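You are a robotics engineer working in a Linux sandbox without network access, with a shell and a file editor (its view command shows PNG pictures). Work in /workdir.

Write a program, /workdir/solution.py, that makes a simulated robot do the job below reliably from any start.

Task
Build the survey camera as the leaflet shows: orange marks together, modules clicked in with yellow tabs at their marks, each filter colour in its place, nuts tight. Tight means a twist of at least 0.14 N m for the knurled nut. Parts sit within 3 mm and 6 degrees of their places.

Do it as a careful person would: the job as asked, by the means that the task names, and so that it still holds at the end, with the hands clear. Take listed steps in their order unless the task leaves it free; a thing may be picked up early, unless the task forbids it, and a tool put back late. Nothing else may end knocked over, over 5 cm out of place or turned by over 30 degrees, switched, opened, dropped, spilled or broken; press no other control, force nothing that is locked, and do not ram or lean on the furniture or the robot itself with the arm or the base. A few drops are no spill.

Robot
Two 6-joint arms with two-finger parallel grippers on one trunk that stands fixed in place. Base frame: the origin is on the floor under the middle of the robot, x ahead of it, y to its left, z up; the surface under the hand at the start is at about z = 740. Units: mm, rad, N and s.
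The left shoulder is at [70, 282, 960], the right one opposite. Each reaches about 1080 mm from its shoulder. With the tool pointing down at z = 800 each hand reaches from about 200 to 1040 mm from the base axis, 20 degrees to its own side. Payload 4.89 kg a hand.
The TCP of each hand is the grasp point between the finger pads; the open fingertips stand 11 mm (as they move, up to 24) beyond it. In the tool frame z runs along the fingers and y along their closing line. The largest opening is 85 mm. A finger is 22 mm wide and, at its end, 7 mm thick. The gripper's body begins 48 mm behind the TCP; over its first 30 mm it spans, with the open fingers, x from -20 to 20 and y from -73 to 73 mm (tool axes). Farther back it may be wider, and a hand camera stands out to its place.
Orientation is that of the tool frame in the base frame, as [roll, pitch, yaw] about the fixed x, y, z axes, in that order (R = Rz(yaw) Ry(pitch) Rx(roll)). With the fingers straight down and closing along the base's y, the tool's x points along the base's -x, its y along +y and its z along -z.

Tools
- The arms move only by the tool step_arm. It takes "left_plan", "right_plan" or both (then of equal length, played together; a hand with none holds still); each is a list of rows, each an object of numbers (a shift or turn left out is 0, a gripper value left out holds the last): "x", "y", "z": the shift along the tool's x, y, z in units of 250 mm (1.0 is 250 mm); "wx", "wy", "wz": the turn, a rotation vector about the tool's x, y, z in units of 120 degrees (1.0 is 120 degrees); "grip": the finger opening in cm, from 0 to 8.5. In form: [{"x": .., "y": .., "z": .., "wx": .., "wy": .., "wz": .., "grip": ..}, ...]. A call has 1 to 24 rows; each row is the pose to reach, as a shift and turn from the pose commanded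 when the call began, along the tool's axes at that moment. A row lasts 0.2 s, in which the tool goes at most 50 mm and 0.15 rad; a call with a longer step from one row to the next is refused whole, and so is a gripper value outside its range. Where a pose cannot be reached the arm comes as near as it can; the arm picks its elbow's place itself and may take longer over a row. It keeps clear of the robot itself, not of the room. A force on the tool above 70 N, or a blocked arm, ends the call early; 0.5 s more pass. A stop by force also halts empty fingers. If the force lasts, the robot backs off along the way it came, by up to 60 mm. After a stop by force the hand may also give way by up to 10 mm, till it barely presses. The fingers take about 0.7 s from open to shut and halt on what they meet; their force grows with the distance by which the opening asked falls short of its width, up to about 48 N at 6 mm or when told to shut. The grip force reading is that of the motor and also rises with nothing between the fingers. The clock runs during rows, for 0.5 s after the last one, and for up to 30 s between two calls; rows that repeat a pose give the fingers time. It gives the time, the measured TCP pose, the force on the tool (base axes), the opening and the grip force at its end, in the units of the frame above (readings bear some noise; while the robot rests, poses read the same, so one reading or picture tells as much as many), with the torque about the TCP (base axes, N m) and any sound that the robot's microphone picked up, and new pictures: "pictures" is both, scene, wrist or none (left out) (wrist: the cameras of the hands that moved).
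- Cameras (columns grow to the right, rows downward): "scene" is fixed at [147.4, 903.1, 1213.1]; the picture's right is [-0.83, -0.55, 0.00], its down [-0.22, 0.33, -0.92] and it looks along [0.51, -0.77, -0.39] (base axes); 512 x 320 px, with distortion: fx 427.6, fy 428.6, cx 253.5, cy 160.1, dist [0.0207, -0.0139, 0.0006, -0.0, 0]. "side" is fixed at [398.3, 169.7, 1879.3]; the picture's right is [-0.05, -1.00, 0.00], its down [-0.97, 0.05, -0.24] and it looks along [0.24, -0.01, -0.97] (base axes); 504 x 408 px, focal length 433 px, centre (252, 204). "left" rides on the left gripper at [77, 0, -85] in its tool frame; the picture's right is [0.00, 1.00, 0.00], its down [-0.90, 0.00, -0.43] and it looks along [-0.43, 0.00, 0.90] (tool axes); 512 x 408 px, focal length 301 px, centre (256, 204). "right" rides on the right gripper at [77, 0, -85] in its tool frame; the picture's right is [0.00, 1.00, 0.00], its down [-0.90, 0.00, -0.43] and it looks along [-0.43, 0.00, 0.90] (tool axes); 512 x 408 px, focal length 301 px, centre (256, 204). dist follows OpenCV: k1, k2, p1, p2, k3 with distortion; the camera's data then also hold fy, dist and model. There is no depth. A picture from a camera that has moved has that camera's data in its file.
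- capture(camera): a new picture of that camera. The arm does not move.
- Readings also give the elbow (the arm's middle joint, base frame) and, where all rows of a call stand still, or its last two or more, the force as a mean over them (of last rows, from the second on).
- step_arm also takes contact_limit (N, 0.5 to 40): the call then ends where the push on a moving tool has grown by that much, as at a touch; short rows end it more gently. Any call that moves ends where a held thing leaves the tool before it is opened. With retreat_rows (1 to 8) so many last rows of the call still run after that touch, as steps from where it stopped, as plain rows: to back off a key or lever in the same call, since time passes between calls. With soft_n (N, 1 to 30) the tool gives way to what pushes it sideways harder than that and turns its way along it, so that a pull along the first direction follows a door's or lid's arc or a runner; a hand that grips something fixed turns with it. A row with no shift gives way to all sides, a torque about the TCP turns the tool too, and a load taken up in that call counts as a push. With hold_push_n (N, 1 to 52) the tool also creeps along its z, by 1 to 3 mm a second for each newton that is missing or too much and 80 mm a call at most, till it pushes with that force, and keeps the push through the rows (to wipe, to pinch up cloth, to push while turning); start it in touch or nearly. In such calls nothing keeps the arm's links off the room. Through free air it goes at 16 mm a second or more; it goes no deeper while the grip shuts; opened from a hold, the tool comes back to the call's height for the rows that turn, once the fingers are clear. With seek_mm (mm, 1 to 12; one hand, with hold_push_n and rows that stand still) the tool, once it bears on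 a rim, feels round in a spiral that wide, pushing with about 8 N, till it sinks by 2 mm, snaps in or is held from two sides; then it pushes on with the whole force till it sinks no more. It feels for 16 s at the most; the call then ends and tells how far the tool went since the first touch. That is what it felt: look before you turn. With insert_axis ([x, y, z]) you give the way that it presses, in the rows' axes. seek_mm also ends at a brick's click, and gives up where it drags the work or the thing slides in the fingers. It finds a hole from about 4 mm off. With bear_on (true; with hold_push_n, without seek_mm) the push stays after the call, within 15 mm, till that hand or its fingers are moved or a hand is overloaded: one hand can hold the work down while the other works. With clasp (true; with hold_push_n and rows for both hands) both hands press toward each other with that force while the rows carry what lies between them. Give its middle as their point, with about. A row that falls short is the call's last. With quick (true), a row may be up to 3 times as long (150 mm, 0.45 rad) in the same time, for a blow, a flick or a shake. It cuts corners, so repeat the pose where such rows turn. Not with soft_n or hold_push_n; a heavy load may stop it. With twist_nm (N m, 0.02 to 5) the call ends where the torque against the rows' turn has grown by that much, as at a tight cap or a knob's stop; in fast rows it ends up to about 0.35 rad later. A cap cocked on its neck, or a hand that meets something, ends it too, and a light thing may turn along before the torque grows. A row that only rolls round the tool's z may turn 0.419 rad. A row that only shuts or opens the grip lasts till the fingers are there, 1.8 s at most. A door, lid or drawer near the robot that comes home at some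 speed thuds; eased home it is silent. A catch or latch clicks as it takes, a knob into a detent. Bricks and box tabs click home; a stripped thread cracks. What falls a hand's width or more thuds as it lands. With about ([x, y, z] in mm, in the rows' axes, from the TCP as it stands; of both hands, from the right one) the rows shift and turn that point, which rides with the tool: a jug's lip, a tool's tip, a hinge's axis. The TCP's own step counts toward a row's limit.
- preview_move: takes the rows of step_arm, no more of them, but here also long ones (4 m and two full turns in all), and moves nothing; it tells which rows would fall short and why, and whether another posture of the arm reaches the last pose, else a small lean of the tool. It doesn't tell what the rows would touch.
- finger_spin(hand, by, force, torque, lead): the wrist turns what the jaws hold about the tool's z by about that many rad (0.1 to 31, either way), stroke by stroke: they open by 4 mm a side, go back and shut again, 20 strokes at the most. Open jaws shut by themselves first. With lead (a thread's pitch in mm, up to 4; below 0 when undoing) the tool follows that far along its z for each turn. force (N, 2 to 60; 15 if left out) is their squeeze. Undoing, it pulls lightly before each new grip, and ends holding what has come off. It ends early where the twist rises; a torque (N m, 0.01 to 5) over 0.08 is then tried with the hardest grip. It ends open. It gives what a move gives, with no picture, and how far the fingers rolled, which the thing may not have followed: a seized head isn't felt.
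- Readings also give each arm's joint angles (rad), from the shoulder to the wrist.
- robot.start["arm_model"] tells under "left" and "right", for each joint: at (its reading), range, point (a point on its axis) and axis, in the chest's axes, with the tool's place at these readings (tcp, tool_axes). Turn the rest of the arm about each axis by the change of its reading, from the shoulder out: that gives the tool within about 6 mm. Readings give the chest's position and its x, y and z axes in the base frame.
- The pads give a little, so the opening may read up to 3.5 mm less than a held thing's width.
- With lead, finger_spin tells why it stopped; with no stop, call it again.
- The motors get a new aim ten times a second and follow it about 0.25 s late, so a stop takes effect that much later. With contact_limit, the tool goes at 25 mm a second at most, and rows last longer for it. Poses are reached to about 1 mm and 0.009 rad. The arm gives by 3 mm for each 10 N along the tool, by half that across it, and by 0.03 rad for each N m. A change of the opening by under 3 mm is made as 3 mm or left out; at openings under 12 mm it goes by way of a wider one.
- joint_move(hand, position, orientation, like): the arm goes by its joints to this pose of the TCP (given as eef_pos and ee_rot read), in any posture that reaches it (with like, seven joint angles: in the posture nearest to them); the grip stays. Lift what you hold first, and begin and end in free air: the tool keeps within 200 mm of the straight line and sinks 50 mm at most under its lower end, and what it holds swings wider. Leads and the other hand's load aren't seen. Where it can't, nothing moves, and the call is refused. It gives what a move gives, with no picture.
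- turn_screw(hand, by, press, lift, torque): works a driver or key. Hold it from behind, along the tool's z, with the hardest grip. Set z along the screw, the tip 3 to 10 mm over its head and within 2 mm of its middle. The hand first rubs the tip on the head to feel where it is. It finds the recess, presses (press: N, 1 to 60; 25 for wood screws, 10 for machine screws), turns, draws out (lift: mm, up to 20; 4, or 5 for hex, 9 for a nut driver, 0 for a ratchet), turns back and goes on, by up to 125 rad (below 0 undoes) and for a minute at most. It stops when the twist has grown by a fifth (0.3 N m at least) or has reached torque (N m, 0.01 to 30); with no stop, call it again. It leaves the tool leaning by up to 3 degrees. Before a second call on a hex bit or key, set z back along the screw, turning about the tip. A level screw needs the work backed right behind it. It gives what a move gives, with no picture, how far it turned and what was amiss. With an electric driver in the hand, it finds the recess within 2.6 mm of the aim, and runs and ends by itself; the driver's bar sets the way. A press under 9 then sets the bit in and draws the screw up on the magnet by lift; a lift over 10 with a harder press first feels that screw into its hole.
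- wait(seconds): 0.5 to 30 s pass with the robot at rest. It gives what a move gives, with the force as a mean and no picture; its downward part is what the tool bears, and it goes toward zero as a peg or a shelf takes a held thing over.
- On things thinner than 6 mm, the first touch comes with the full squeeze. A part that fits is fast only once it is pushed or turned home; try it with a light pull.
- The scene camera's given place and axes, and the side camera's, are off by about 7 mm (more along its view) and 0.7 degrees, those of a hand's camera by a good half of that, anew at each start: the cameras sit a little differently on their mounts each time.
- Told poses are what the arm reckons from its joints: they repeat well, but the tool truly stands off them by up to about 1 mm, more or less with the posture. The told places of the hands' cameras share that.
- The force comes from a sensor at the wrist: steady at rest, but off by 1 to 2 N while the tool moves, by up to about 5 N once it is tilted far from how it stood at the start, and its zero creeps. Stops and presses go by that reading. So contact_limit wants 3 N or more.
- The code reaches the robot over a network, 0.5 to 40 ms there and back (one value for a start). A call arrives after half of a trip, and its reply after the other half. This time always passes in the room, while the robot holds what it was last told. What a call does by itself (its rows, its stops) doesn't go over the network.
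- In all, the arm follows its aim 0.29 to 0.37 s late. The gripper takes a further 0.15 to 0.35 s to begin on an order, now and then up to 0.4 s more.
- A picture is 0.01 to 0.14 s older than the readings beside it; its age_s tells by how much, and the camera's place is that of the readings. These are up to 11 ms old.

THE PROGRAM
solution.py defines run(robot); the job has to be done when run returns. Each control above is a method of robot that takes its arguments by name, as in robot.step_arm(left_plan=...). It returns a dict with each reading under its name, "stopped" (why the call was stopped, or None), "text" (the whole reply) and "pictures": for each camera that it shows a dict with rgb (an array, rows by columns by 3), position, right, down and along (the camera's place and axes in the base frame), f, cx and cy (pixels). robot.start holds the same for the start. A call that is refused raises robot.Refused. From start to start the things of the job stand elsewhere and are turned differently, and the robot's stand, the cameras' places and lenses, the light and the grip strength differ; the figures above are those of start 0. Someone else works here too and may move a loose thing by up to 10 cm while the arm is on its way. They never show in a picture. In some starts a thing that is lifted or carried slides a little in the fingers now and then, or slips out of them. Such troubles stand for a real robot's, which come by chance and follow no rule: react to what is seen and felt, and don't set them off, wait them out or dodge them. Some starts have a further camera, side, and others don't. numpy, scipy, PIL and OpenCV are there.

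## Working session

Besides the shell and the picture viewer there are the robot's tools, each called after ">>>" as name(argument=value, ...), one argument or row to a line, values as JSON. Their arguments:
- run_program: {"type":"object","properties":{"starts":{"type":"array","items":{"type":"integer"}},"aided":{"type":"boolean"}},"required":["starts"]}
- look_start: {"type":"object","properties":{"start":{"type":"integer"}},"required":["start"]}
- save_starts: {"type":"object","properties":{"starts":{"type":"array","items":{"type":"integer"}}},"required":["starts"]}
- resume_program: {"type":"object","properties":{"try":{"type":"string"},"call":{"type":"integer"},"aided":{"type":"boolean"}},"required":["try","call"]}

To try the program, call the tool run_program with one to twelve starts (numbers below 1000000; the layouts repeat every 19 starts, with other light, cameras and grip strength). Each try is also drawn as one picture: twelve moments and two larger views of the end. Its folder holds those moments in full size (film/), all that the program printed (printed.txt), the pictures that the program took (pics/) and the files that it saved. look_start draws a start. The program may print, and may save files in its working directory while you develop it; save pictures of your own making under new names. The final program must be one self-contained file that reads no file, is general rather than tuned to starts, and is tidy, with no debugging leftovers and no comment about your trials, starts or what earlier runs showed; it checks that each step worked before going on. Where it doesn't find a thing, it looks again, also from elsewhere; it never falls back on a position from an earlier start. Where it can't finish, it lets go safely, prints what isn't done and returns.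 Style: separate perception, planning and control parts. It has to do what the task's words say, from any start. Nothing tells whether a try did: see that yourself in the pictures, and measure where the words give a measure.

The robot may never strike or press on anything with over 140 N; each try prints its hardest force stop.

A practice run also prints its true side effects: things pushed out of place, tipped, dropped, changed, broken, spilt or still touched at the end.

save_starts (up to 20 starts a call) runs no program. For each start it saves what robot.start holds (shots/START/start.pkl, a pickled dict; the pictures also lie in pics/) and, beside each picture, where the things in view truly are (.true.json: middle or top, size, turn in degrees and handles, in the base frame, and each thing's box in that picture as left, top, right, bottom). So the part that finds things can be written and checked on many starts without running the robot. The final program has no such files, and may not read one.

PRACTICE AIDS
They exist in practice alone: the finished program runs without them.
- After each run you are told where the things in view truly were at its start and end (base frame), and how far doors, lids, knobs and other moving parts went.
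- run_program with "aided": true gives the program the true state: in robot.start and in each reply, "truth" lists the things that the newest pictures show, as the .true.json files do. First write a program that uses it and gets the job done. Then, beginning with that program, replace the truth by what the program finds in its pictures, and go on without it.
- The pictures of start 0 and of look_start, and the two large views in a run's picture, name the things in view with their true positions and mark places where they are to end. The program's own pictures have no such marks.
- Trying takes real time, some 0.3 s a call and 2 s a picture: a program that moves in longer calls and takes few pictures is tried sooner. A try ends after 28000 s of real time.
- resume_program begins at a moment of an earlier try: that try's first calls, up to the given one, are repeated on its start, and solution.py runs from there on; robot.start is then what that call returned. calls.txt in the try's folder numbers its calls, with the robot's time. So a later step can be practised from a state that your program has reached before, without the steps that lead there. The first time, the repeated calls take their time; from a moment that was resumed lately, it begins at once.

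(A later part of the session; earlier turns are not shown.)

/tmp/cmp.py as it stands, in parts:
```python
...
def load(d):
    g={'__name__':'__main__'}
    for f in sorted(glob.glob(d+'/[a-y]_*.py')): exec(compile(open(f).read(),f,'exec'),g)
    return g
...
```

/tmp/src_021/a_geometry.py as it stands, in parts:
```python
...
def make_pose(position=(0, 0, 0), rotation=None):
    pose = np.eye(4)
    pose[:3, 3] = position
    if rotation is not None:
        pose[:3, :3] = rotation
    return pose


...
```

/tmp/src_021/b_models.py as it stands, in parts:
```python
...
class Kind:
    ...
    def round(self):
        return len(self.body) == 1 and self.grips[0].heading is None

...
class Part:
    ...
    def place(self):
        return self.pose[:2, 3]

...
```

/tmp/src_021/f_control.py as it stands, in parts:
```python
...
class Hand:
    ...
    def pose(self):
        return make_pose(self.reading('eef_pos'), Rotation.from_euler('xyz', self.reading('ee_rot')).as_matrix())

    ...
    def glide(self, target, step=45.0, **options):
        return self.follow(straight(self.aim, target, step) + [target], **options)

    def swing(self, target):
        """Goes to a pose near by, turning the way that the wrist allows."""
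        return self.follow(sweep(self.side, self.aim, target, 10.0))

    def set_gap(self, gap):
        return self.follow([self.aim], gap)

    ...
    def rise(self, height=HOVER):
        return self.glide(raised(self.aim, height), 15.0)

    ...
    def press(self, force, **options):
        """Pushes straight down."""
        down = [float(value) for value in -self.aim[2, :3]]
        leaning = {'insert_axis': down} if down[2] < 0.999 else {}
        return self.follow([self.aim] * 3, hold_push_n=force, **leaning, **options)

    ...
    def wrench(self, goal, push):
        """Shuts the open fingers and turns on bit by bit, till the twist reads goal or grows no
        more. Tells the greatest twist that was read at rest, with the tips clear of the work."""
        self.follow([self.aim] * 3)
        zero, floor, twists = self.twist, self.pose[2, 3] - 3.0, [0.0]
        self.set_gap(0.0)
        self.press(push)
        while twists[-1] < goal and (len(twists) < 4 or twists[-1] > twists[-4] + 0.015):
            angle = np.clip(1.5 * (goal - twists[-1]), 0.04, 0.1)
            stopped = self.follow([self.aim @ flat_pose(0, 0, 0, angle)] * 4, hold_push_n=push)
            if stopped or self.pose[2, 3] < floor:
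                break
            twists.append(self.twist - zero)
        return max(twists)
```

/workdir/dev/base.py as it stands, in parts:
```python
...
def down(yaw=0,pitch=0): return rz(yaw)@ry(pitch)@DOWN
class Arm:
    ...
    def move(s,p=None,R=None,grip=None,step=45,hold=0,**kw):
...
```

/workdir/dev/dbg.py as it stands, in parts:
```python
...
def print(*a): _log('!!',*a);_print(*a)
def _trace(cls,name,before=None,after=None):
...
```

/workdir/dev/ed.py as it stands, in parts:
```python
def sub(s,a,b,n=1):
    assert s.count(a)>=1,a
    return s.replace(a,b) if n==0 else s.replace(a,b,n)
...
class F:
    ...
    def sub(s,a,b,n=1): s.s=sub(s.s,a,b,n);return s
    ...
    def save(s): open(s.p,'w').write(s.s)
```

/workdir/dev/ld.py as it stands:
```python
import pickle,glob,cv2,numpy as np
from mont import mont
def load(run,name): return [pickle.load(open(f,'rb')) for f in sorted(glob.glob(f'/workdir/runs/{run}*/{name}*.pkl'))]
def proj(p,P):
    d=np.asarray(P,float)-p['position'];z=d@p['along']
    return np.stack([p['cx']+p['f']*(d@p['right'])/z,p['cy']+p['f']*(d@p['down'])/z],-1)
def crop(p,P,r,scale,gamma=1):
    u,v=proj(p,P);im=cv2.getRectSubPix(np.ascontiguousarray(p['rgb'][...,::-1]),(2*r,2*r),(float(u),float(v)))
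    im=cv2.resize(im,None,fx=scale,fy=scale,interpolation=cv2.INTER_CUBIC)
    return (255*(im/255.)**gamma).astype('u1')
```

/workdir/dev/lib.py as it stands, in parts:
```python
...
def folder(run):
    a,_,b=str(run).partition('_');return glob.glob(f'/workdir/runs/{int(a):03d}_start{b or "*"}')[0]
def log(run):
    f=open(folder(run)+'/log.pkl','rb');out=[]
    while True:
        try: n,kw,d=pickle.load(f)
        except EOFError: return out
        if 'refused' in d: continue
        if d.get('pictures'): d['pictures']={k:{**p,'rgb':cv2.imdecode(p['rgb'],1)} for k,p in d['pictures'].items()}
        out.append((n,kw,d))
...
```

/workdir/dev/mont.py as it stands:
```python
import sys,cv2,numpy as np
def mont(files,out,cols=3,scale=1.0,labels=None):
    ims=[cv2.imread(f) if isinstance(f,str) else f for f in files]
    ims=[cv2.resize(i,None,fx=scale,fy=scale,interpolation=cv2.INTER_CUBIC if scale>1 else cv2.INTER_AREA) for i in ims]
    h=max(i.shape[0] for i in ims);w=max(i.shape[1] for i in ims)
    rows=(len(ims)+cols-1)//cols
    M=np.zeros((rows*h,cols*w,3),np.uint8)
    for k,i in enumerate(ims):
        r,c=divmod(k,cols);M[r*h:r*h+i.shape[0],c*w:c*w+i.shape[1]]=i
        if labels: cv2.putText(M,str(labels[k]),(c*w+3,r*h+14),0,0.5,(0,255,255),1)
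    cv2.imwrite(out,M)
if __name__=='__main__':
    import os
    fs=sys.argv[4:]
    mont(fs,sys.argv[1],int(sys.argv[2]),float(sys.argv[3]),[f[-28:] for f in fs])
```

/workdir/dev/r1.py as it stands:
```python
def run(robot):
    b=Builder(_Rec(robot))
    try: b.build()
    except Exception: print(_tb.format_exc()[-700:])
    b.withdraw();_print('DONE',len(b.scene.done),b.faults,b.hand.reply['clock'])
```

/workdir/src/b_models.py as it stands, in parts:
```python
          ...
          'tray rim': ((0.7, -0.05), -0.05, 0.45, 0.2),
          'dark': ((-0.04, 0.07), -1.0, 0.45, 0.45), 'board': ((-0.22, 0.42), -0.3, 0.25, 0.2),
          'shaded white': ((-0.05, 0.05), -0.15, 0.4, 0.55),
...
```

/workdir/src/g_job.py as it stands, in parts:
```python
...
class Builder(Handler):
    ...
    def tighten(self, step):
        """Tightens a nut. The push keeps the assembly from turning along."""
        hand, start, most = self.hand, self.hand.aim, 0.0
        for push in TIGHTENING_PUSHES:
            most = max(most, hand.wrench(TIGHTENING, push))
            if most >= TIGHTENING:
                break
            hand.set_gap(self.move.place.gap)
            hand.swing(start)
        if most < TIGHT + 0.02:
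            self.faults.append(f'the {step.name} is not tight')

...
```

```bash
cd /workdir/dev; cat > t28.py <<'E'
from lib import *
run,a,b=sys.argv[1],int(sys.argv[2]),int(sys.argv[3]);f=open(folder(run)+'/log.pkl','rb');i=-1
while i<b:
    nm,kw,r=pickle.load(f)
    if 'refused' in r: continue
    i+=1
    if i>=a and nm!='capture':
        h='left' if 'left_plan' in kw or kw.get('hand')=='left' else 'right';rows=kw.get(h+'_plan')
        print(i,nm[:4],kw.get('hold_push_n') or kw.get('by') or '',rows and (round(rows[-1]['z']*250,1),round(rows[-1]['wz']*2.094,2)),r[h+'_eef_pos'][2],round(r[h+'_ee_rot'][2],2),r[h+'_force'],r[h+'_moment'][2],r[h+'_finger_gap'],r.get('fingers rolled',''),(r['stopped'] or '')[:40])
E
python3 t28.py 21_74 470 487; echo; python3 t28.py 21_73 572 600
```

```text
470 step  (-0.1, 0.0) 866.8 -0.92 [-1.1, -0.7, 0.2] -0.01 17.2  
471 step  (-0.1, 0.0) 866.7 -0.92 [-0.8, 0.5, -0.2] -0.01 17.2  
472 step  (49.8, 0.0) 817.7 -0.92 [-0.9, 0.0, 0.1] 0.0 17.2  
473 step  (0.6, -0.0) 816.3 -0.92 [-0.3, -0.1, -0.6] 0.01 17.2  
474 step  (11.9, 0.0) 812.5 -0.92 [-1.0, 0.3, 0.7] 0.01 17.2  stopped in row 5 (right hand): the force
475 step 6.0 (0.0, 0.0) 812.4 -0.92 [-4.4, 1.1, 6.6] 0.02 17.2  
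476 step 4.0 (0.0, 0.0) 812.3 -0.92 [-2.9, 1.6, 2.7] 0.02 17.2  
477 step 10.0 (0.0, 0.0) 808.3 -0.93 [7.0, -0.1, 8.8] 0.02 17.2  
478 fing 20.0 None 805.4 1.08 [-0.4, 0.0, 0.0] 0.0 26.9 20.001 
479 step  (-2.2, -2.85) 808.1 -2.36 [-0.4, -0.1, -0.5] 0.0 26.9  
480 step  (-1.1, -1.42) 808.7 -0.93 [-0.6, -0.1, -0.3] -0.01 26.9  
481 fing 20.0 None 807.1 -2.05 [-0.6, 0.2, -0.4] 0.0 25.7 17.75 the twist at the wrist rose to the torqu
482 step  (0.7, -1.12) 806.5 -0.93 [-0.7, 0.1, 0.4] 0.0 25.7  
483 step  (0.0, 0.0) 806.5 -0.93 [-0.6, 0.0, 0.4] 0.0 25.7  
484 step  (0.0, 0.0) 806.5 -0.93 [0.2, 0.1, 0.4] 0.03 17.2  
485 step 12.0 (0.0, 0.0) 806.5 -0.93 [-3.2, -1.8, 11.4] 0.04 17.2  
486 step 12.0 (0.0, 0.1) 806.4 -1.03 [-4.2, -1.8, 11.5] 0.1 17.2  
487 step 12.0 (0.0, 0.1) 806.4 -1.13 [-4.2, -1.0, 11.6] 0.17 17.2  

572 step  (-0.1, 0.0) 816.9 -1.99 [0.4, -1.0, -0.6] 0.01 17.2  
573 step  (-0.1, 0.0) 816.9 -1.99 [0.2, -0.9, -0.9] 0.0 17.2  
574 step  (-0.1, 0.0) 816.9 -1.99 [0.0, -0.9, -0.7] -0.01 17.2  
575 step  (12.4, 0.0) 813.0 -1.99 [0.1, -0.5, -0.2] 0.0 17.2  stopped in row 6 (left hand): the force 
576 step 6.0 (0.0, 0.0) 812.8 -2.0 [-2.0, 1.0, 6.6] -0.01 17.2  
577 step 4.0 (0.0, 0.0) 812.7 -2.0 [-1.8, 2.1, 3.4] -0.01 17.2  
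578 step 10.0 (0.0, 0.0) 808.5 -2.0 [3.4, 4.8, 4.1] -0.02 17.2  
579 fing 20.0 None 807.0 0.27 [0.3, -1.2, -0.8] 0.02 26.0 19.722 
580 step  (-1.2, -2.83) 808.6 3.11 [0.2, -1.2, -0.8] 0.0 26.0  
581 step  (-0.5, -1.18) 809.1 -2.0 [0.2, -1.0, -0.9] -0.02 26.0  
582 fing 20.0 None 808.2 2.7 [0.0, -0.9, -0.8] -0.02 26.0 17.925 the twist at the wrist rose to the torqu
583 step  (1.7, -1.58) 806.9 -2.0 [0.1, -1.3, -0.8] -0.05 26.0  
584 step  (0.0, 0.0) 806.0 -2.0 [0.1, -1.1, -1.0] -0.03 26.0  
585 step  (0.0, 0.0) 806.1 -2.0 [-1.2, -0.2, -0.1] -0.06 17.2  
586 step 12.0 (0.0, 0.0) 806.0 -2.0 [-4.6, 1.3, 15.3] -0.05 17.2  
587 step 12.0 (0.0, 0.1) 805.6 -2.1 [-3.3, 0.5, 11.1] 0.05 17.2  
588 step 12.0 (0.0, 0.1) 805.1 -2.2 [-3.9, 1.2, 12.0] -0.04 16.8  
589 step 12.0 (0.0, 0.1) 804.7 -2.3 [-3.5, 0.7, 11.7] -0.06 16.4  
590 step  (0.0, 0.0) 804.7 -2.3 [-0.1, -0.9, -0.8] -0.04 30.4  
591 step  (-1.8, -0.3) 800.5 -2.0 [0.4, -1.2, -0.4] -0.03 30.4  
592 step  (0.0, 0.0) 800.5 -2.0 [0.6, -1.1, -0.4] -0.03 30.4  
593 step  (0.0, 0.0) 801.2 -2.0 [-0.7, -0.8, 2.4] -0.05 17.2  
594 step 16.0 (0.0, 0.0) 801.1 -2.0 [-4.3, 1.2, 16.2] -0.06 17.2  
595 step 16.0 (0.0, 0.1) 801.0 -2.09 [-3.3, 0.4, 16.5] 0.1 17.2  
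596 step 16.0 (0.0, 0.1) 800.9 -2.2 [-1.9, -1.9, 15.9] 0.02 17.2  
597 step 16.0 (0.0, 0.1) 800.9 -2.29 [-2.4, -3.2, 15.6] 0.04 16.8  
598 step 16.0 (0.0, 0.1) 801.0 -2.39 [-3.6, -2.4, 16.2] 0.14 16.0  
599 step 16.0 (0.0, 0.04) 801.0 -2.43 [-4.0, -2.4, 14.2] 0.22 16.0  
600 step  (0.0, 0.0) 801.0 -2.43 [-0.2, -1.0, -1.1] 0.0 30.0  
```

```bash
cd /workdir/dev; python3 - <<'E'
from lib import *
import collections
R=collections.defaultdict(list)
for d in sorted(glob.glob('/workdir/runs/021_start*')):
    f=open(d+'/log.pkl','rb');L=[]
    while True:
        try: n,kw,r=pickle.load(f)
        except EOFError: break
        if 'refused' not in r: r.pop('pictures',None);L.append((n,kw,r))
    for i in range(1,len(L)-2):
        kw=L[i][1];k1,k2=L[i+1][1],L[i+2][1]
        if 'hold_push_n' in kw and 'hold_push_n' not in k1 and L[i+1][0]=='step_arm' and L[i+2][0]=='step_arm':
            h='left' if 'left_plan' in kw else 'right';z=[L[i+j][2][h+'_eef_pos'][2] for j in range(3)]
            if h+'_plan' not in k2: continue
            c1,c2=(-k[h+'_plan'][-1]['z']*250 for k in(k1,k2))
            R[kw['hold_push_n'],'open' if 'grip' in k1[h+'_plan'][0] else 'move','rise' if c2>30 else 'other',abs(kw[h+'_plan'][-1]['wz'])>0].append((z[1]-z[0]-c1,z[2]-z[1]-c2,L[i+1][2][h+'_force'][2],L[i][2][h+'_force'][2]))
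for k in sorted(R): r=np.array(R[k]);print(k,len(r),'first',np.percentile(r[:,0],[0,50,100]).round(1),'second',np.percentile(r[:,1],[0,50,100]).round(1),'F',np.median(r[:,2:],0))
E
```

```text
(4.0, 'move', 'other', False) 5 first [-3.1 -2.5 -1.8] second [-1.7  0.4  7.8] F [-0.7  4.7]
(10.0, 'open', 'rise', False) 102 first [-0.6  0.   0.2] second [-7.  -5.2  0.3] F [ 0.3 10.3]
(12.0, 'open', 'other', True) 11 first [0.  0.  0.1] second [-6.6 -5.7 -5.3] F [-0.3 11.7]
(12.0, 'open', 'rise', True) 37 first [-0.1  0.   0.1] second [-7.7 -6.4 -5.3] F [ 0.2 12. ]
(16.0, 'open', 'rise', True) 11 first [-0.1 -0.1  0. ] second [-9.1 -8.2 -6.9] F [-0.2 15.4]
(25.0, 'open', 'rise', False) 21 first [-0.9  0.   0.2] second [-13.4 -12.  -10.3] F [ 0.3 23. ]
(38.0, 'open', 'rise', False) 45 first [-0.1  0.   0.2] second [-20.9 -18.9 -16.6] F [ 0.2 35.9]
```

```bash
cd /workdir/dev; python3 - <<'E'
from ed import *
F('g_job').sub('''        hand, start, most = self.hand, self.hand.aim, 0.0
''','''        hand, start, most = self.hand, self.hand.pose[:3, 3], 0.0
''').sub('''            hand.set_gap(self.move.place.gap)
            hand.swing(start)
''','''            hand.set_gap(self.move.place.gap)
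            hand.rise(20.0)
            hand.glide(make_pose(start, hand.aim[:3, :3]), 5.0)
''').sub('''"""Tightens a nut. The push keeps the assembly from turning along."""''','''"""Tightens a nut, with a new grip where the fingers slide. The push keeps the assembly from
        turning along."""''').save()
F('f_control').sub("(len(twists) < 4 or twists[-1] > twists[-4] + 0.015)","(len(twists) < 5 or twists[-1] > twists[-5] + 0.015)").sub("0.04, 0.1)","0.04, 0.07)").sub('''        """Pushes straight down."""''','''        """Pushes straight down. This leaves the arm's own aim deeper than the tool, so the next
        move has to be a rise."""''').save()
s=open('dbg.py').read()
s+='''_trace(Hand,'wrench',lambda s,*a:f'from z {s.pose[2,3]:.1f}')
'''
open('dbg.py','w').write(s)
E
cd ..; dev/mk.sh dev/dbg.py dev/r1.py; cp -r src /tmp/src_022; grep -n "def press" -A6 src/f_control.py
```

```text
150:    def press(self, force, **options):
151-        """Pushes straight down. This leaves the arm's own aim deeper than the tool, so the next
152-        move has to be a rise."""
153-        down = [float(value) for value in -self.aim[2, :3]]
154-        leaning = {'insert_axis': down} if down[2] < 0.999 else {}
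155-        return self.follow([self.aim] * 3, hold_push_n=force, **leaning, **options)
156-
```

>>> run_program(
  starts=[77,78,79,80,81,82,83,84,85,86],
  aided=true,
)

```text
start 77: the program ran to its end; ended at 1396 s after 473 calls; force stops 0; side effects: none; picture: runs/022_start77/film.png
truly, at the start (base frame, mm): camera chassis middle [715.0, -116.0, 763.0], turned 80.0 degrees; sensor board middle [763.0, 135.0, 755.0], turned -94.0 degrees; filter cup middle [512.0, -335.0, 752.0], turned -11.0 degrees; filter cup middle [818.0, -123.0, 752.0], turned -74.0 degrees; filter cup middle [639.0, -460.0, 760.0], turned 43.0 degrees; filter cup middle [641.0, -580.0, 752.0], turned -121.0 degrees; filter cup middle [794.0, -537.0, 752.0], turned -158.0 degrees; filter cup middle [623.0, -355.0, 760.0], turned -10.0 degrees; camera cover middle [756.0, -375.0, 766.0], turned -88.0 degrees; sensor module middle [621.0, 305.0, 750.0], turned 76.0 degrees; sensor module middle [653.0, 135.0, 758.0], turned -105.0 degrees; sensor module middle [746.0, 39.0, 758.0], turned -104.0 degrees; sensor module middle [578.0, 185.0, 758.0], turned 23.0 degrees; sensor module middle [607.0, 136.0, 758.0], turned -113.0 degrees; sensor module middle [589.0, 34.0, 758.0], turned -179.0 degrees; knurled nut middle [599.0, -42.0, 746.0], turned -35.0 degrees
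truly, at the end (base frame, mm): camera chassis middle [715.0, -122.0, 763.0], turned 76.0 degrees; sensor board middle [716.0, -122.0, 755.0], turned 77.0 degrees; filter cup middle [730.0, -172.0, 766.0], turned -69.0 degrees; filter cup middle [681.0, -160.0, 766.0], turned -58.0 degrees; filter cup middle [739.0, -127.0, 766.0], turned 135.0 degrees; filter cup middle [692.0, -117.0, 766.0], turned -59.0 degrees; filter cup middle [750.0, -84.0, 766.0], turned -83.0 degrees; filter cup middle [703.0, -72.0, 766.0], turned -70.0 degrees; camera cover middle [715.0, -122.0, 771.0], turned 76.0 degrees; sensor module middle [681.0, -161.0, 760.0], turned 77.0 degrees; sensor module middle [751.0, -83.0, 760.0], turned 77.0 degrees; sensor module middle [740.0, -128.0, 760.0], turned 75.0 degrees; sensor module middle [691.0, -116.0, 760.0], turned 77.0 degrees; sensor module middle [702.0, -72.0, 760.0], turned 76.0 degrees; sensor module middle [729.0, -173.0, 760.0], turned 77.0 degrees; knurled nut middle [659.0, -182.0, 783.0], turned 12.0 degrees
Trying again: the fingers did not close on the module.
Trying again: the module lies otherwise than planned.
DONE 18 [] 1395.7

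start 78: the program ran to its end; ended at 1460 s after 525 calls; force stops 0; side effects: none; picture: runs/022_start78/film.png
truly, at the start (base frame, mm): camera chassis middle [917.0, -22.0, 763.0], turned 88.0 degrees; sensor board middle [916.0, 228.0, 755.0], turned -93.0 degrees; filter cup middle [730.0, -17.0, 752.0], turned -59.0 degrees; filter cup middle [815.0, -332.0, 760.0], turned -68.0 degrees; filter cup middle [776.0, -431.0, 752.0], turned -34.0 degrees; filter cup middle [814.0, -260.0, 760.0], turned 71.0 degrees; filter cup middle [822.0, -15.0, 752.0], turned -97.0 degrees; filter cup middle [665.0, -254.0, 752.0], turned 50.0 degrees; camera cover middle [906.0, -275.0, 766.0], turned -88.0 degrees; sensor module middle [830.0, 316.0, 758.0], turned -25.0 degrees; sensor module middle [838.0, 232.0, 758.0], turned 19.0 degrees; sensor module middle [870.0, 131.0, 758.0], turned -14.0 degrees; sensor module middle [662.0, 266.0, 750.0], turned 69.0 degrees; sensor module middle [672.0, 179.0, 750.0], turned 81.0 degrees; sensor module middle [782.0, 151.0, 758.0], turned 31.0 degrees; knurled nut middle [645.0, 94.0, 746.0], turned -117.0 degrees
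truly, at the end (base frame, mm): camera chassis middle [821.0, -45.0, 763.0], turned 88.0 degrees; sensor board middle [822.0, -44.0, 755.0], turned 88.0 degrees; filter cup middle [845.0, -90.0, 766.0], turned -122.0 degrees; filter cup middle [796.0, -89.0, 766.0], turned -26.0 degrees; filter cup middle [846.0, -45.0, 766.0], turned 69.0 degrees; filter cup middle [797.0, -43.0, 766.0], turned 114.0 degrees; filter cup middle [849.0, 1.0, 766.0], turned -70.0 degrees; filter cup middle [799.0, 3.0, 766.0], turned 2.0 degrees; camera cover middle [822.0, -45.0, 771.0], turned 88.0 degrees; sensor module middle [845.0, -91.0, 760.0], turned 87.0 degrees; sensor module middle [797.0, -43.0, 760.0], turned 88.0 degrees; sensor module middle [798.0, 3.0, 760.0], turned 88.0 degrees; sensor module middle [847.0, -45.0, 760.0], turned 88.0 degrees; sensor module middle [848.0, 1.0, 760.0], turned 88.0 degrees; sensor module middle [795.0, -89.0, 760.0], turned 87.0 degrees; knurled nut middle [859.0, -117.0, 783.0], turned -47.0 degrees
DONE 18 [] 1460.3

start 79: the program ran to its end; ended at 1353 s after 512 calls; force stops 0; side effects: none; picture: runs/022_start79/film.png
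truly, at the start (base frame, mm): camera chassis middle [818.0, 17.0, 763.0], turned -90.0 degrees; sensor board middle [841.0, 326.0, 755.0], turned -165.0 degrees; filter cup middle [609.0, -376.0, 752.0], turned -122.0 degrees; filter cup middle [787.0, -395.0, 752.0], turned 138.0 degrees; filter cup middle [731.0, -241.0, 760.0], turned 74.0 degrees; filter cup middle [921.0, -8.0, 752.0], turned 130.0 degrees; filter cup middle [599.0, -110.0, 752.0], turned -139.0 degrees; filter cup middle [620.0, -34.0, 752.0], turned 31.0 degrees; camera cover middle [856.0, -225.0, 766.0], turned -88.0 degrees; sensor module middle [736.0, 332.0, 758.0], turned -117.0 degrees; sensor module middle [743.0, 236.0, 758.0], turned 170.0 degrees; sensor module middle [733.0, 104.0, 750.0], turned -95.0 degrees; sensor module middle [667.0, 357.0, 758.0], turned 8.0 degrees; sensor module middle [660.0, 316.0, 758.0], turned -91.0 degrees; sensor module middle [617.0, 183.0, 750.0], turned -44.0 degrees; knurled nut middle [716.0, -6.0, 746.0], turned -81.0 degrees
truly, at the end (base frame, mm): camera chassis middle [823.0, 16.0, 763.0], turned -92.0 degrees; sensor board middle [823.0, 16.0, 755.0], turned -92.0 degrees; filter cup middle [798.0, 63.0, 766.0], turned -24.0 degrees; filter cup middle [849.0, 63.0, 766.0], turned -163.0 degrees; filter cup middle [799.0, 17.0, 766.0], turned 118.0 degrees; filter cup middle [848.0, 17.0, 766.0], turned 159.0 degrees; filter cup middle [798.0, -28.0, 766.0], turned -111.0 degrees; filter cup middle [847.0, -29.0, 766.0], turned -45.0 degrees; camera cover middle [823.0, 16.0, 771.0], turned -91.0 degrees; sensor module middle [848.0, 16.0, 760.0], turned -91.0 degrees; sensor module middle [799.0, 63.0, 760.0], turned -92.0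 degrees; sensor module middle [849.0, 62.0, 760.0], turned -90.0 degrees; sensor module middle [798.0, 17.0, 760.0], turned -91.0 degrees; sensor module middle [847.0, -30.0, 760.0], turned -92.0 degrees; sensor module middle [797.0, -29.0, 760.0], turned -91.0 degrees; knurled nut middle [780.0, -54.0, 783.0], turned -24.0 degrees
DONE 18 [] 1353.2

start 80: the program ran to its end; ended at 1542 s after 557 calls; force stops 0; side effects: none; picture: runs/022_start80/film.png
truly, at the start (base frame, mm): camera chassis middle [932.0, 6.0, 763.0], turned 28.0 degrees; sensor board middle [929.0, 274.0, 755.0], turned -105.0 degrees; filter cup middle [760.0, -139.0, 760.0], turned -80.0 degrees; filter cup middle [665.0, -124.0, 752.0], turned 151.0 degrees; filter cup middle [660.0, -237.0, 752.0], turned -71.0 degrees; filter cup middle [662.0, -373.0, 752.0], turned -43.0 degrees; filter cup middle [841.0, -164.0, 760.0], turned -33.0 degrees; filter cup middle [703.0, -53.0, 752.0], turned 179.0 degrees; camera cover middle [933.0, -243.0, 766.0], turned -92.0 degrees; sensor module middle [857.0, 411.0, 758.0], turned -156.0 degrees; sensor module middle [847.0, 331.0, 758.0], turned -150.0 degrees; sensor module middle [816.0, 250.0, 758.0], turned -38.0 degrees; sensor module middle [665.0, 437.0, 750.0], turned 135.0 degrees; sensor module middle [697.0, 373.0, 750.0], turned -32.0 degrees; sensor module middle [728.0, 253.0, 758.0], turned 147.0 degrees; knurled nut middle [901.0, 131.0, 746.0], turned 105.0 degrees
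truly, at the end (base frame, mm): camera chassis middle [759.0, -19.0, 763.0], turned 18.0 degrees; sensor board middle [760.0, -19.0, 755.0], turned 17.0 degrees; filter cup middle [723.0, -56.0, 766.0], turned -93.0 degrees; filter cup middle [709.0, -10.0, 766.0], turned 152.0 degrees; filter cup middle [768.0, -44.0, 766.0], turned -55.0 degrees; filter cup middle [752.0, 5.0, 766.0], turned -25.0 degrees; filter cup middle [811.0, -30.0, 766.0], turned -77.0 degrees; filter cup middle [796.0, 18.0, 766.0], turned -177.0 degrees; camera cover middle [759.0, -20.0, 771.0], turned 18.0 degrees; sensor module middle [767.0, -43.0, 760.0], turned 16.0 degrees; sensor module middle [752.0, 5.0, 760.0], turned 17.0 degrees; sensor module middle [796.0, 19.0, 760.0], turned 17.0 degrees; sensor module middle [708.0, -9.0, 760.0], turned 15.0 degrees; sensor module middle [811.0, -29.0, 760.0], turned 17.0 degrees; sensor module middle [723.0, -57.0, 760.0], turned 19.0 degrees; knurled nut middle [815.0, 42.0, 783.0], turned 157.0 degrees
Trying again: the fingers did not close on the nut.
Trying again: no nut can be brought to its place.
DONE 18 [] 1541.9

start 81: the program ran to its end; ended at 1455 s after 534 calls; force stops 0; side effects: none; picture: runs/022_start81/film.png
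truly, at the start (base frame, mm): camera chassis middle [896.0, -81.0, 763.0], turned -168.0 degrees; sensor board middle [913.0, 135.0, 755.0], turned -94.0 degrees; filter cup middle [673.0, -288.0, 752.0], turned -134.0 degrees; filter cup middle [757.0, -265.0, 760.0], turned 111.0 degrees; filter cup middle [666.0, -215.0, 752.0], turned -44.0 degrees; filter cup middle [855.0, -591.0, 752.0], turned 54.0 degrees; filter cup middle [802.0, -533.0, 752.0], turned -83.0 degrees; filter cup middle [833.0, -392.0, 760.0], turned -128.0 degrees; camera cover middle [938.0, -352.0, 766.0], turned -86.0 degrees; sensor module middle [836.0, 222.0, 758.0], turned -69.0 degrees; sensor module middle [827.0, 162.0, 758.0], turned 16.0 degrees; sensor module middle [800.0, 40.0, 758.0], turned -51.0 degrees; sensor module middle [815.0, 331.0, 750.0], turned -173.0 degrees; sensor module middle [750.0, 195.0, 758.0], turned -21.0 degrees; sensor module middle [647.0, 36.0, 750.0], turned 104.0 degrees; knurled nut middle [721.0, -71.0, 746.0], turned -113.0 degrees
truly, at the end (base frame, mm): camera chassis middle [760.0, -51.0, 763.0], turned 180.0 degrees; sensor board middle [760.0, -51.0, 755.0], turned -180.0 degrees; filter cup middle [805.0, -27.0, 766.0], turned -104.0 degrees; filter cup middle [806.0, -77.0, 766.0], turned -23.0 degrees; filter cup middle [760.0, -27.0, 766.0], turned -43.0 degrees; filter cup middle [760.0, -76.0, 766.0], turned 84.0 degrees; filter cup middle [714.0, -27.0, 766.0], turned -113.0 degrees; filter cup middle [715.0, -77.0, 766.0], turned -82.0 degrees; camera cover middle [761.0, -51.0, 771.0], turned -180.0 degrees; sensor module middle [806.0, -76.0, 760.0], turned -179.0 degrees; sensor module middle [714.0, -77.0, 760.0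], turned -179.0 degrees; sensor module middle [760.0, -26.0, 760.0], turned -179.0 degrees; sensor module middle [714.0, -27.0, 760.0], turned -180.0 degrees; sensor module middle [760.0, -76.0, 760.0], turned -180.0 degrees; sensor module middle [806.0, -26.0, 760.0], turned 179.0 degrees; knurled nut middle [689.0, -92.0, 783.0], turned -51.0 degrees
Trying again: the module lies otherwise than planned.
DONE 18 [] 1454.5

start 82: the program ran to its end; ended at 1427 s after 530 calls; force stops 0; side effects: none; picture: runs/022_start82/film.png
truly, at the start (base frame, mm): camera chassis middle [811.0, 8.0, 763.0], turned 175.0 degrees; sensor board middle [813.0, 246.0, 755.0], turned -180.0 degrees; filter cup middle [552.0, -274.0, 752.0], turned -45.0 degrees; filter cup middle [637.0, -302.0, 760.0], turned 79.0 degrees; filter cup middle [665.0, -130.0, 760.0], turned -146.0 degrees; filter cup middle [751.0, -447.0, 752.0], turned 132.0 degrees; filter cup middle [568.0, -30.0, 752.0], turned -50.0 degrees; filter cup middle [641.0, -52.0, 752.0], turned -62.0 degrees; camera cover middle [806.0, -225.0, 766.0], turned -88.0 degrees; sensor module middle [708.0, 386.0, 758.0], turned -38.0 degrees; sensor module middle [699.0, 299.0, 758.0], turned -106.0 degrees; sensor module middle [705.0, 199.0, 758.0], turned -119.0 degrees; sensor module middle [618.0, 385.0, 758.0], turned -114.0 degrees; sensor module middle [604.0, 265.0, 758.0], turned -97.0 degrees; sensor module middle [739.0, 127.0, 750.0], turned 114.0 degrees; knurled nut middle [633.0, 140.0, 746.0], turned -85.0 degrees
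truly, at the end (base frame, mm): camera chassis middle [780.0, 13.0, 763.0], turned 171.0 degrees; sensor board middle [780.0, 13.0, 755.0], turned 172.0 degrees; filter cup middle [831.0, 30.0, 766.0], turned 15.0 degrees; filter cup middle [823.0, -20.0, 766.0], turned 70.0 degrees; filter cup middle [784.0, 36.0, 766.0], turned -80.0 degrees; filter cup middle [778.0, -12.0, 766.0], turned -177.0 degrees; filter cup middle [740.0, 44.0, 766.0], turned -69.0 degrees; filter cup middle [732.0, -6.0, 766.0], turned -55.0 degrees; camera cover middle [781.0, 13.0, 771.0], turned 171.0 degrees; sensor module middle [731.0, -5.0, 760.0], turned 172.0 degrees; sensor module middle [822.0, -19.0, 760.0], turned 172.0 degrees; sensor module middle [784.0, 37.0, 760.0], turned 172.0 degrees; sensor module middle [777.0, -12.0, 760.0], turned 172.0 degrees; sensor module middle [830.0, 30.0, 760.0], turned 172.0 degrees; sensor module middle [739.0, 44.0, 760.0], turned 172.0 degrees; knurled nut middle [856.0, 43.0, 783.0], turned -47.0 degrees
Trying again: the fingers did not close on the module.
Trying again: the module lies otherwise than planned.
Trying again: the blue filter cup at (-46, -25) did not go in.
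DONE 18 [] 1427.1

start 83: the program ran to its end; ended at 1552 s after 544 calls; force stops 0; side effects: none; picture: runs/022_start83/film.png
truly, at the start (base frame, mm): camera chassis middle [877.0, -41.0, 763.0], turned 180.0 degrees; sensor board middle [883.0, 274.0, 755.0], turned -94.0 degrees; filter cup middle [580.0, -205.0, 752.0], turned 64.0 degrees; filter cup middle [810.0, -443.0, 752.0], turned 19.0 degrees; filter cup middle [763.0, -367.0, 760.0], turned -169.0 degrees; filter cup middle [686.0, -443.0, 752.0], turned 40.0 degrees; filter cup middle [720.0, 2.0, 752.0], turned 55.0 degrees; filter cup middle [702.0, -296.0, 760.0], turned 98.0 degrees; camera cover middle [856.0, -275.0, 766.0], turned -88.0 degrees; sensor module middle [803.0, 369.0, 758.0], turned 39.0 degrees; sensor module middle [804.0, 321.0, 758.0], turned -79.0 degrees; sensor module middle [806.0, 204.0, 758.0], turned -60.0 degrees; sensor module middle [751.0, 366.0, 758.0], turned -35.0 degrees; sensor module middle [714.0, 268.0, 758.0], turned -174.0 degrees; sensor module middle [797.0, 98.0, 750.0], turned 129.0 degrees; knurled nut middle [665.0, 29.0, 746.0], turned 131.0 degrees
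truly, at the end (base frame, mm): camera chassis middle [785.0, 4.0, 763.0], turned 176.0 degrees; sensor board middle [785.0, 4.0, 755.0], turned 176.0 degrees; filter cup middle [833.0, 25.0, 766.0], turned 103.0 degrees; filter cup middle [828.0, -25.0, 766.0], turned -16.0 degrees; filter cup middle [787.0, 30.0, 766.0], turned -86.0 degrees; filter cup middle [783.0, -20.0, 766.0], turned 66.0 degrees; filter cup middle [741.0, 31.0, 766.0], turned 36.0 degrees; filter cup middle [737.0, -19.0, 766.0], turned 140.0 degrees; camera cover middle [786.0, 4.0, 771.0], turned 176.0 degrees; sensor module middle [741.0, 32.0, 760.0], turned 176.0 degrees; sensor module middle [829.0, -25.0, 760.0], turned 176.0 degrees; sensor module middle [783.0, -21.0, 760.0], turned 176.0 degrees; sensor module middle [787.0, 29.0, 760.0], turned 175.0 degrees; sensor module middle [737.0, -18.0, 760.0], turned 176.0 degrees; sensor module middle [833.0, 25.0, 760.0], turned 174.0 degrees; knurled nut middle [853.0, -42.0, 783.0], turned -144.0 degrees
DONE 18 [] 1552.2

start 84: the program ran to its end; ended at 1613 s after 783 calls; force stops 0; side effects: none; picture: runs/022_start84/film.png
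truly, at the start (base frame, mm): camera chassis middle [953.0, -49.0, 763.0], turned 97.0 degrees; sensor board middle [913.0, 185.0, 755.0], turned -94.0 degrees; filter cup middle [767.0, -178.0, 752.0], turned -174.0 degrees; filter cup middle [834.0, -518.0, 752.0], turned -65.0 degrees; filter cup middle [854.0, -131.0, 752.0], turned 97.0 degrees; filter cup middle [749.0, -331.0, 760.0], turned 153.0 degrees; filter cup middle [777.0, -95.0, 752.0], turned 15.0 degrees; filter cup middle [666.0, -248.0, 752.0], turned 177.0 degrees; camera cover middle [906.0, -325.0, 766.0], turned -88.0 degrees; sensor module middle [746.0, 283.0, 758.0], turned -19.0 degrees; sensor module middle [788.0, 206.0, 758.0], turned 64.0 degrees; sensor module middle [820.0, 84.0, 758.0], turned 59.0 degrees; sensor module middle [706.0, 380.0, 750.0], turned 25.0 degrees; sensor module middle [647.0, 162.0, 750.0], turned 33.0 degrees; sensor module middle [709.0, 92.0, 758.0], turned -14.0 degrees; knurled nut middle [705.0, -3.0, 746.0], turned -102.0 degrees
truly, at the end (base frame, mm): camera chassis middle [796.0, -55.0, 763.0], turned 109.0 degrees; sensor board middle [797.0, -56.0, 755.0], turned 109.0 degrees; filter cup middle [813.0, -91.0, 769.0], turned 88.0 degrees; filter cup middle [787.0, -108.0, 766.0], turned 14.0 degrees; filter cup middle [820.0, -47.0, 766.0], turned 101.0 degrees; filter cup middle [772.0, -64.0, 766.0], turned -141.0 degrees; filter cup middle [807.0, -4.0, 766.0], turned 62.0 degrees; filter cup middle [759.0, -19.0, 766.0], turned 155.0 degrees; camera cover middle [870.0, -114.0, 781.0], turned -170.0 degrees; sensor module middle [806.0, -4.0, 760.0], turned 108.0 degrees; sensor module middle [788.0, -107.0, 760.0], turned 107.0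 degrees; sensor module middle [835.0, -91.0, 760.0], turned 109.0 degrees; sensor module middle [759.0, -20.0, 760.0], turned 109.0 degrees; sensor module middle [773.0, -64.0, 760.0], turned 108.0 degrees; sensor module middle [821.0, -48.0, 760.0], turned 108.0 degrees; knurled nut middle [705.0, -3.0, 746.0], turned -102.0 degrees
Trying again: the cover at (0, 0) did not go in.
Trying again: the cover at (0, 0) did not go in.
Trying again: the cover at (0, 0) did not go in.
Trying again: the cover slipped from the fingers.
Trying again: the cover at (0, 0) did not go in.
Trying again: the cover at (0, 0) did not go in.
Trying again: the cover at (0, 0) did not go in.
Trying again: the cover at (0, 0) did not go in.
Trying again: the cover slipped from the fingers.
Trying again: the place for the cover is not free.
Trying again: the cover could not be put down.
Trying again: the cover could not be put down.
Trying again: the cover could not be put down.
Trying again: the cover slipped from the fingers.
DONE 13 [] 1612.5

start 85: the program ran to its end; ended at 1808 s after 652 calls; force stops 0; side effects: none; picture: runs/022_start85/film.png
truly, at the start (base frame, mm): camera chassis middle [900.0, -70.0, 763.0], turned -2.0 degrees; sensor board middle [913.0, 185.0, 755.0], turned -94.0 degrees; filter cup middle [665.0, -211.0, 752.0], turned -35.0 degrees; filter cup middle [747.0, -398.0, 760.0], turned -143.0 degrees; filter cup middle [653.0, -281.0, 752.0], turned 12.0 degrees; filter cup middle [769.0, -517.0, 752.0], turned 135.0 degrees; filter cup middle [737.0, -329.0, 760.0], turned -124.0 degrees; filter cup middle [651.0, -397.0, 752.0], turned 139.0 degrees; camera cover middle [906.0, -325.0, 766.0], turned -88.0 degrees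; sensor module middle [879.0, 351.0, 750.0], turned -152.0 degrees; sensor module middle [788.0, 171.0, 758.0], turned 173.0 degrees; sensor module middle [822.0, 111.0, 758.0], turned -120.0 degrees; sensor module middle [644.0, 256.0, 750.0], turned -174.0 degrees; sensor module middle [748.0, 235.0, 758.0], turned -122.0 degrees; sensor module middle [723.0, 84.0, 758.0], turned -70.0 degrees; knurled nut middle [731.0, -81.0, 746.0], turned -97.0 degrees
truly, at the end (base frame, mm): camera chassis middle [782.0, -54.0, 763.0], turned -12.0 degrees; sensor board middle [782.0, -54.0, 755.0], turned -12.0 degrees; filter cup middle [733.0, -69.0, 766.0], turned -16.0 degrees; filter cup middle [743.0, -21.0, 766.0], turned 175.0 degrees; filter cup middle [778.0, -78.0, 766.0], turned 19.0 degrees; filter cup middle [789.0, -30.0, 766.0], turned 139.0 degrees; filter cup middle [823.0, -88.0, 766.0], turned 180.0 degrees; filter cup middle [833.0, -40.0, 766.0], turned 126.0 degrees; camera cover middle [783.0, -54.0, 771.0], turned -12.0 degrees; sensor module middle [832.0, -39.0, 760.0], turned -11.0 degrees; sensor module middle [787.0, -30.0, 760.0], turned -11.0 degrees; sensor module middle [822.0, -88.0, 760.0], turned -12.0 degrees; sensor module middle [732.0, -69.0, 760.0], turned -13.0 degrees; sensor module middle [742.0, -21.0, 760.0], turned -12.0 degrees; sensor module middle [777.0, -79.0, 760.0], turned -11.0 degrees; knurled nut middle [704.0, -80.0, 783.0], turned -52.0 degrees
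Trying again: the fingers did not close on the module.
Trying again: no module can be brought to its place.
Trying again: the module slipped from the fingers.
Trying again: the nut slipped from the fingers.
DONE 18 [] 1808.0

start 86: the program ran to its end; ended at 1413 s after 478 calls; force stops 0; side effects: none; picture: runs/022_start86/film.png
truly, at the start (base frame, mm): camera chassis middle [759.0, 93.0, 763.0], turned -80.0 degrees; sensor board middle [773.0, 373.0, 755.0], turned -95.0 degrees; filter cup middle [642.0, 127.0, 752.0], turned 53.0 degrees; filter cup middle [502.0, -182.0, 752.0], turned 142.0 degrees; filter cup middle [650.0, -1.0, 752.0], turned -45.0 degrees; filter cup middle [571.0, -89.0, 760.0], turned 119.0 degrees; filter cup middle [572.0, 19.0, 752.0], turned -51.0 degrees; filter cup middle [604.0, -356.0, 752.0], turned 34.0 degrees; camera cover middle [670.0, -207.0, 766.0], turned 15.0 degrees; sensor module middle [625.0, 444.0, 758.0], turned 92.0 degrees; sensor module middle [670.0, 391.0, 758.0], turned 171.0 degrees; sensor module middle [679.0, 347.0, 758.0], turned -4.0 degrees; sensor module middle [582.0, 461.0, 758.0], turned 8.0 degrees; sensor module middle [574.0, 369.0, 758.0], turned -34.0 degrees; sensor module middle [567.0, 311.0, 758.0], turned 16.0 degrees; knurled nut middle [605.0, 205.0, 746.0], turned -53.0 degrees
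truly, at the end (base frame, mm): camera chassis middle [753.0, 97.0, 763.0], turned -93.0 degrees; sensor board middle [754.0, 97.0, 755.0], turned -93.0 degrees; filter cup middle [732.0, 143.0, 766.0], turned 19.0 degrees; filter cup middle [781.0, 140.0, 766.0], turned -160.0 degrees; filter cup middle [730.0, 98.0, 766.0], turned -54.0 degrees; filter cup middle [779.0, 96.0, 766.0], turned 162.0 degrees; filter cup middle [727.0, 52.0, 766.0], turned -34.0 degrees; filter cup middle [777.0, 50.0, 766.0], turned -13.0 degrees; camera cover middle [754.0, 97.0, 771.0], turned -93.0 degrees; sensor module middle [731.0, 144.0, 760.0], turned -94.0 degrees; sensor module middle [776.0, 50.0, 760.0], turned -93.0 degrees; sensor module middle [779.0, 96.0, 760.0], turned -93.0 degrees; sensor module middle [781.0, 141.0, 760.0], turned -93.0 degrees; sensor module middle [729.0, 98.0, 760.0], turned -93.0 degrees; sensor module middle [726.0, 52.0, 760.0], turned -94.0 degrees; knurled nut middle [798.0, 166.0, 783.0], turned 18.0 degrees
DONE 18 [] 1413.2
```

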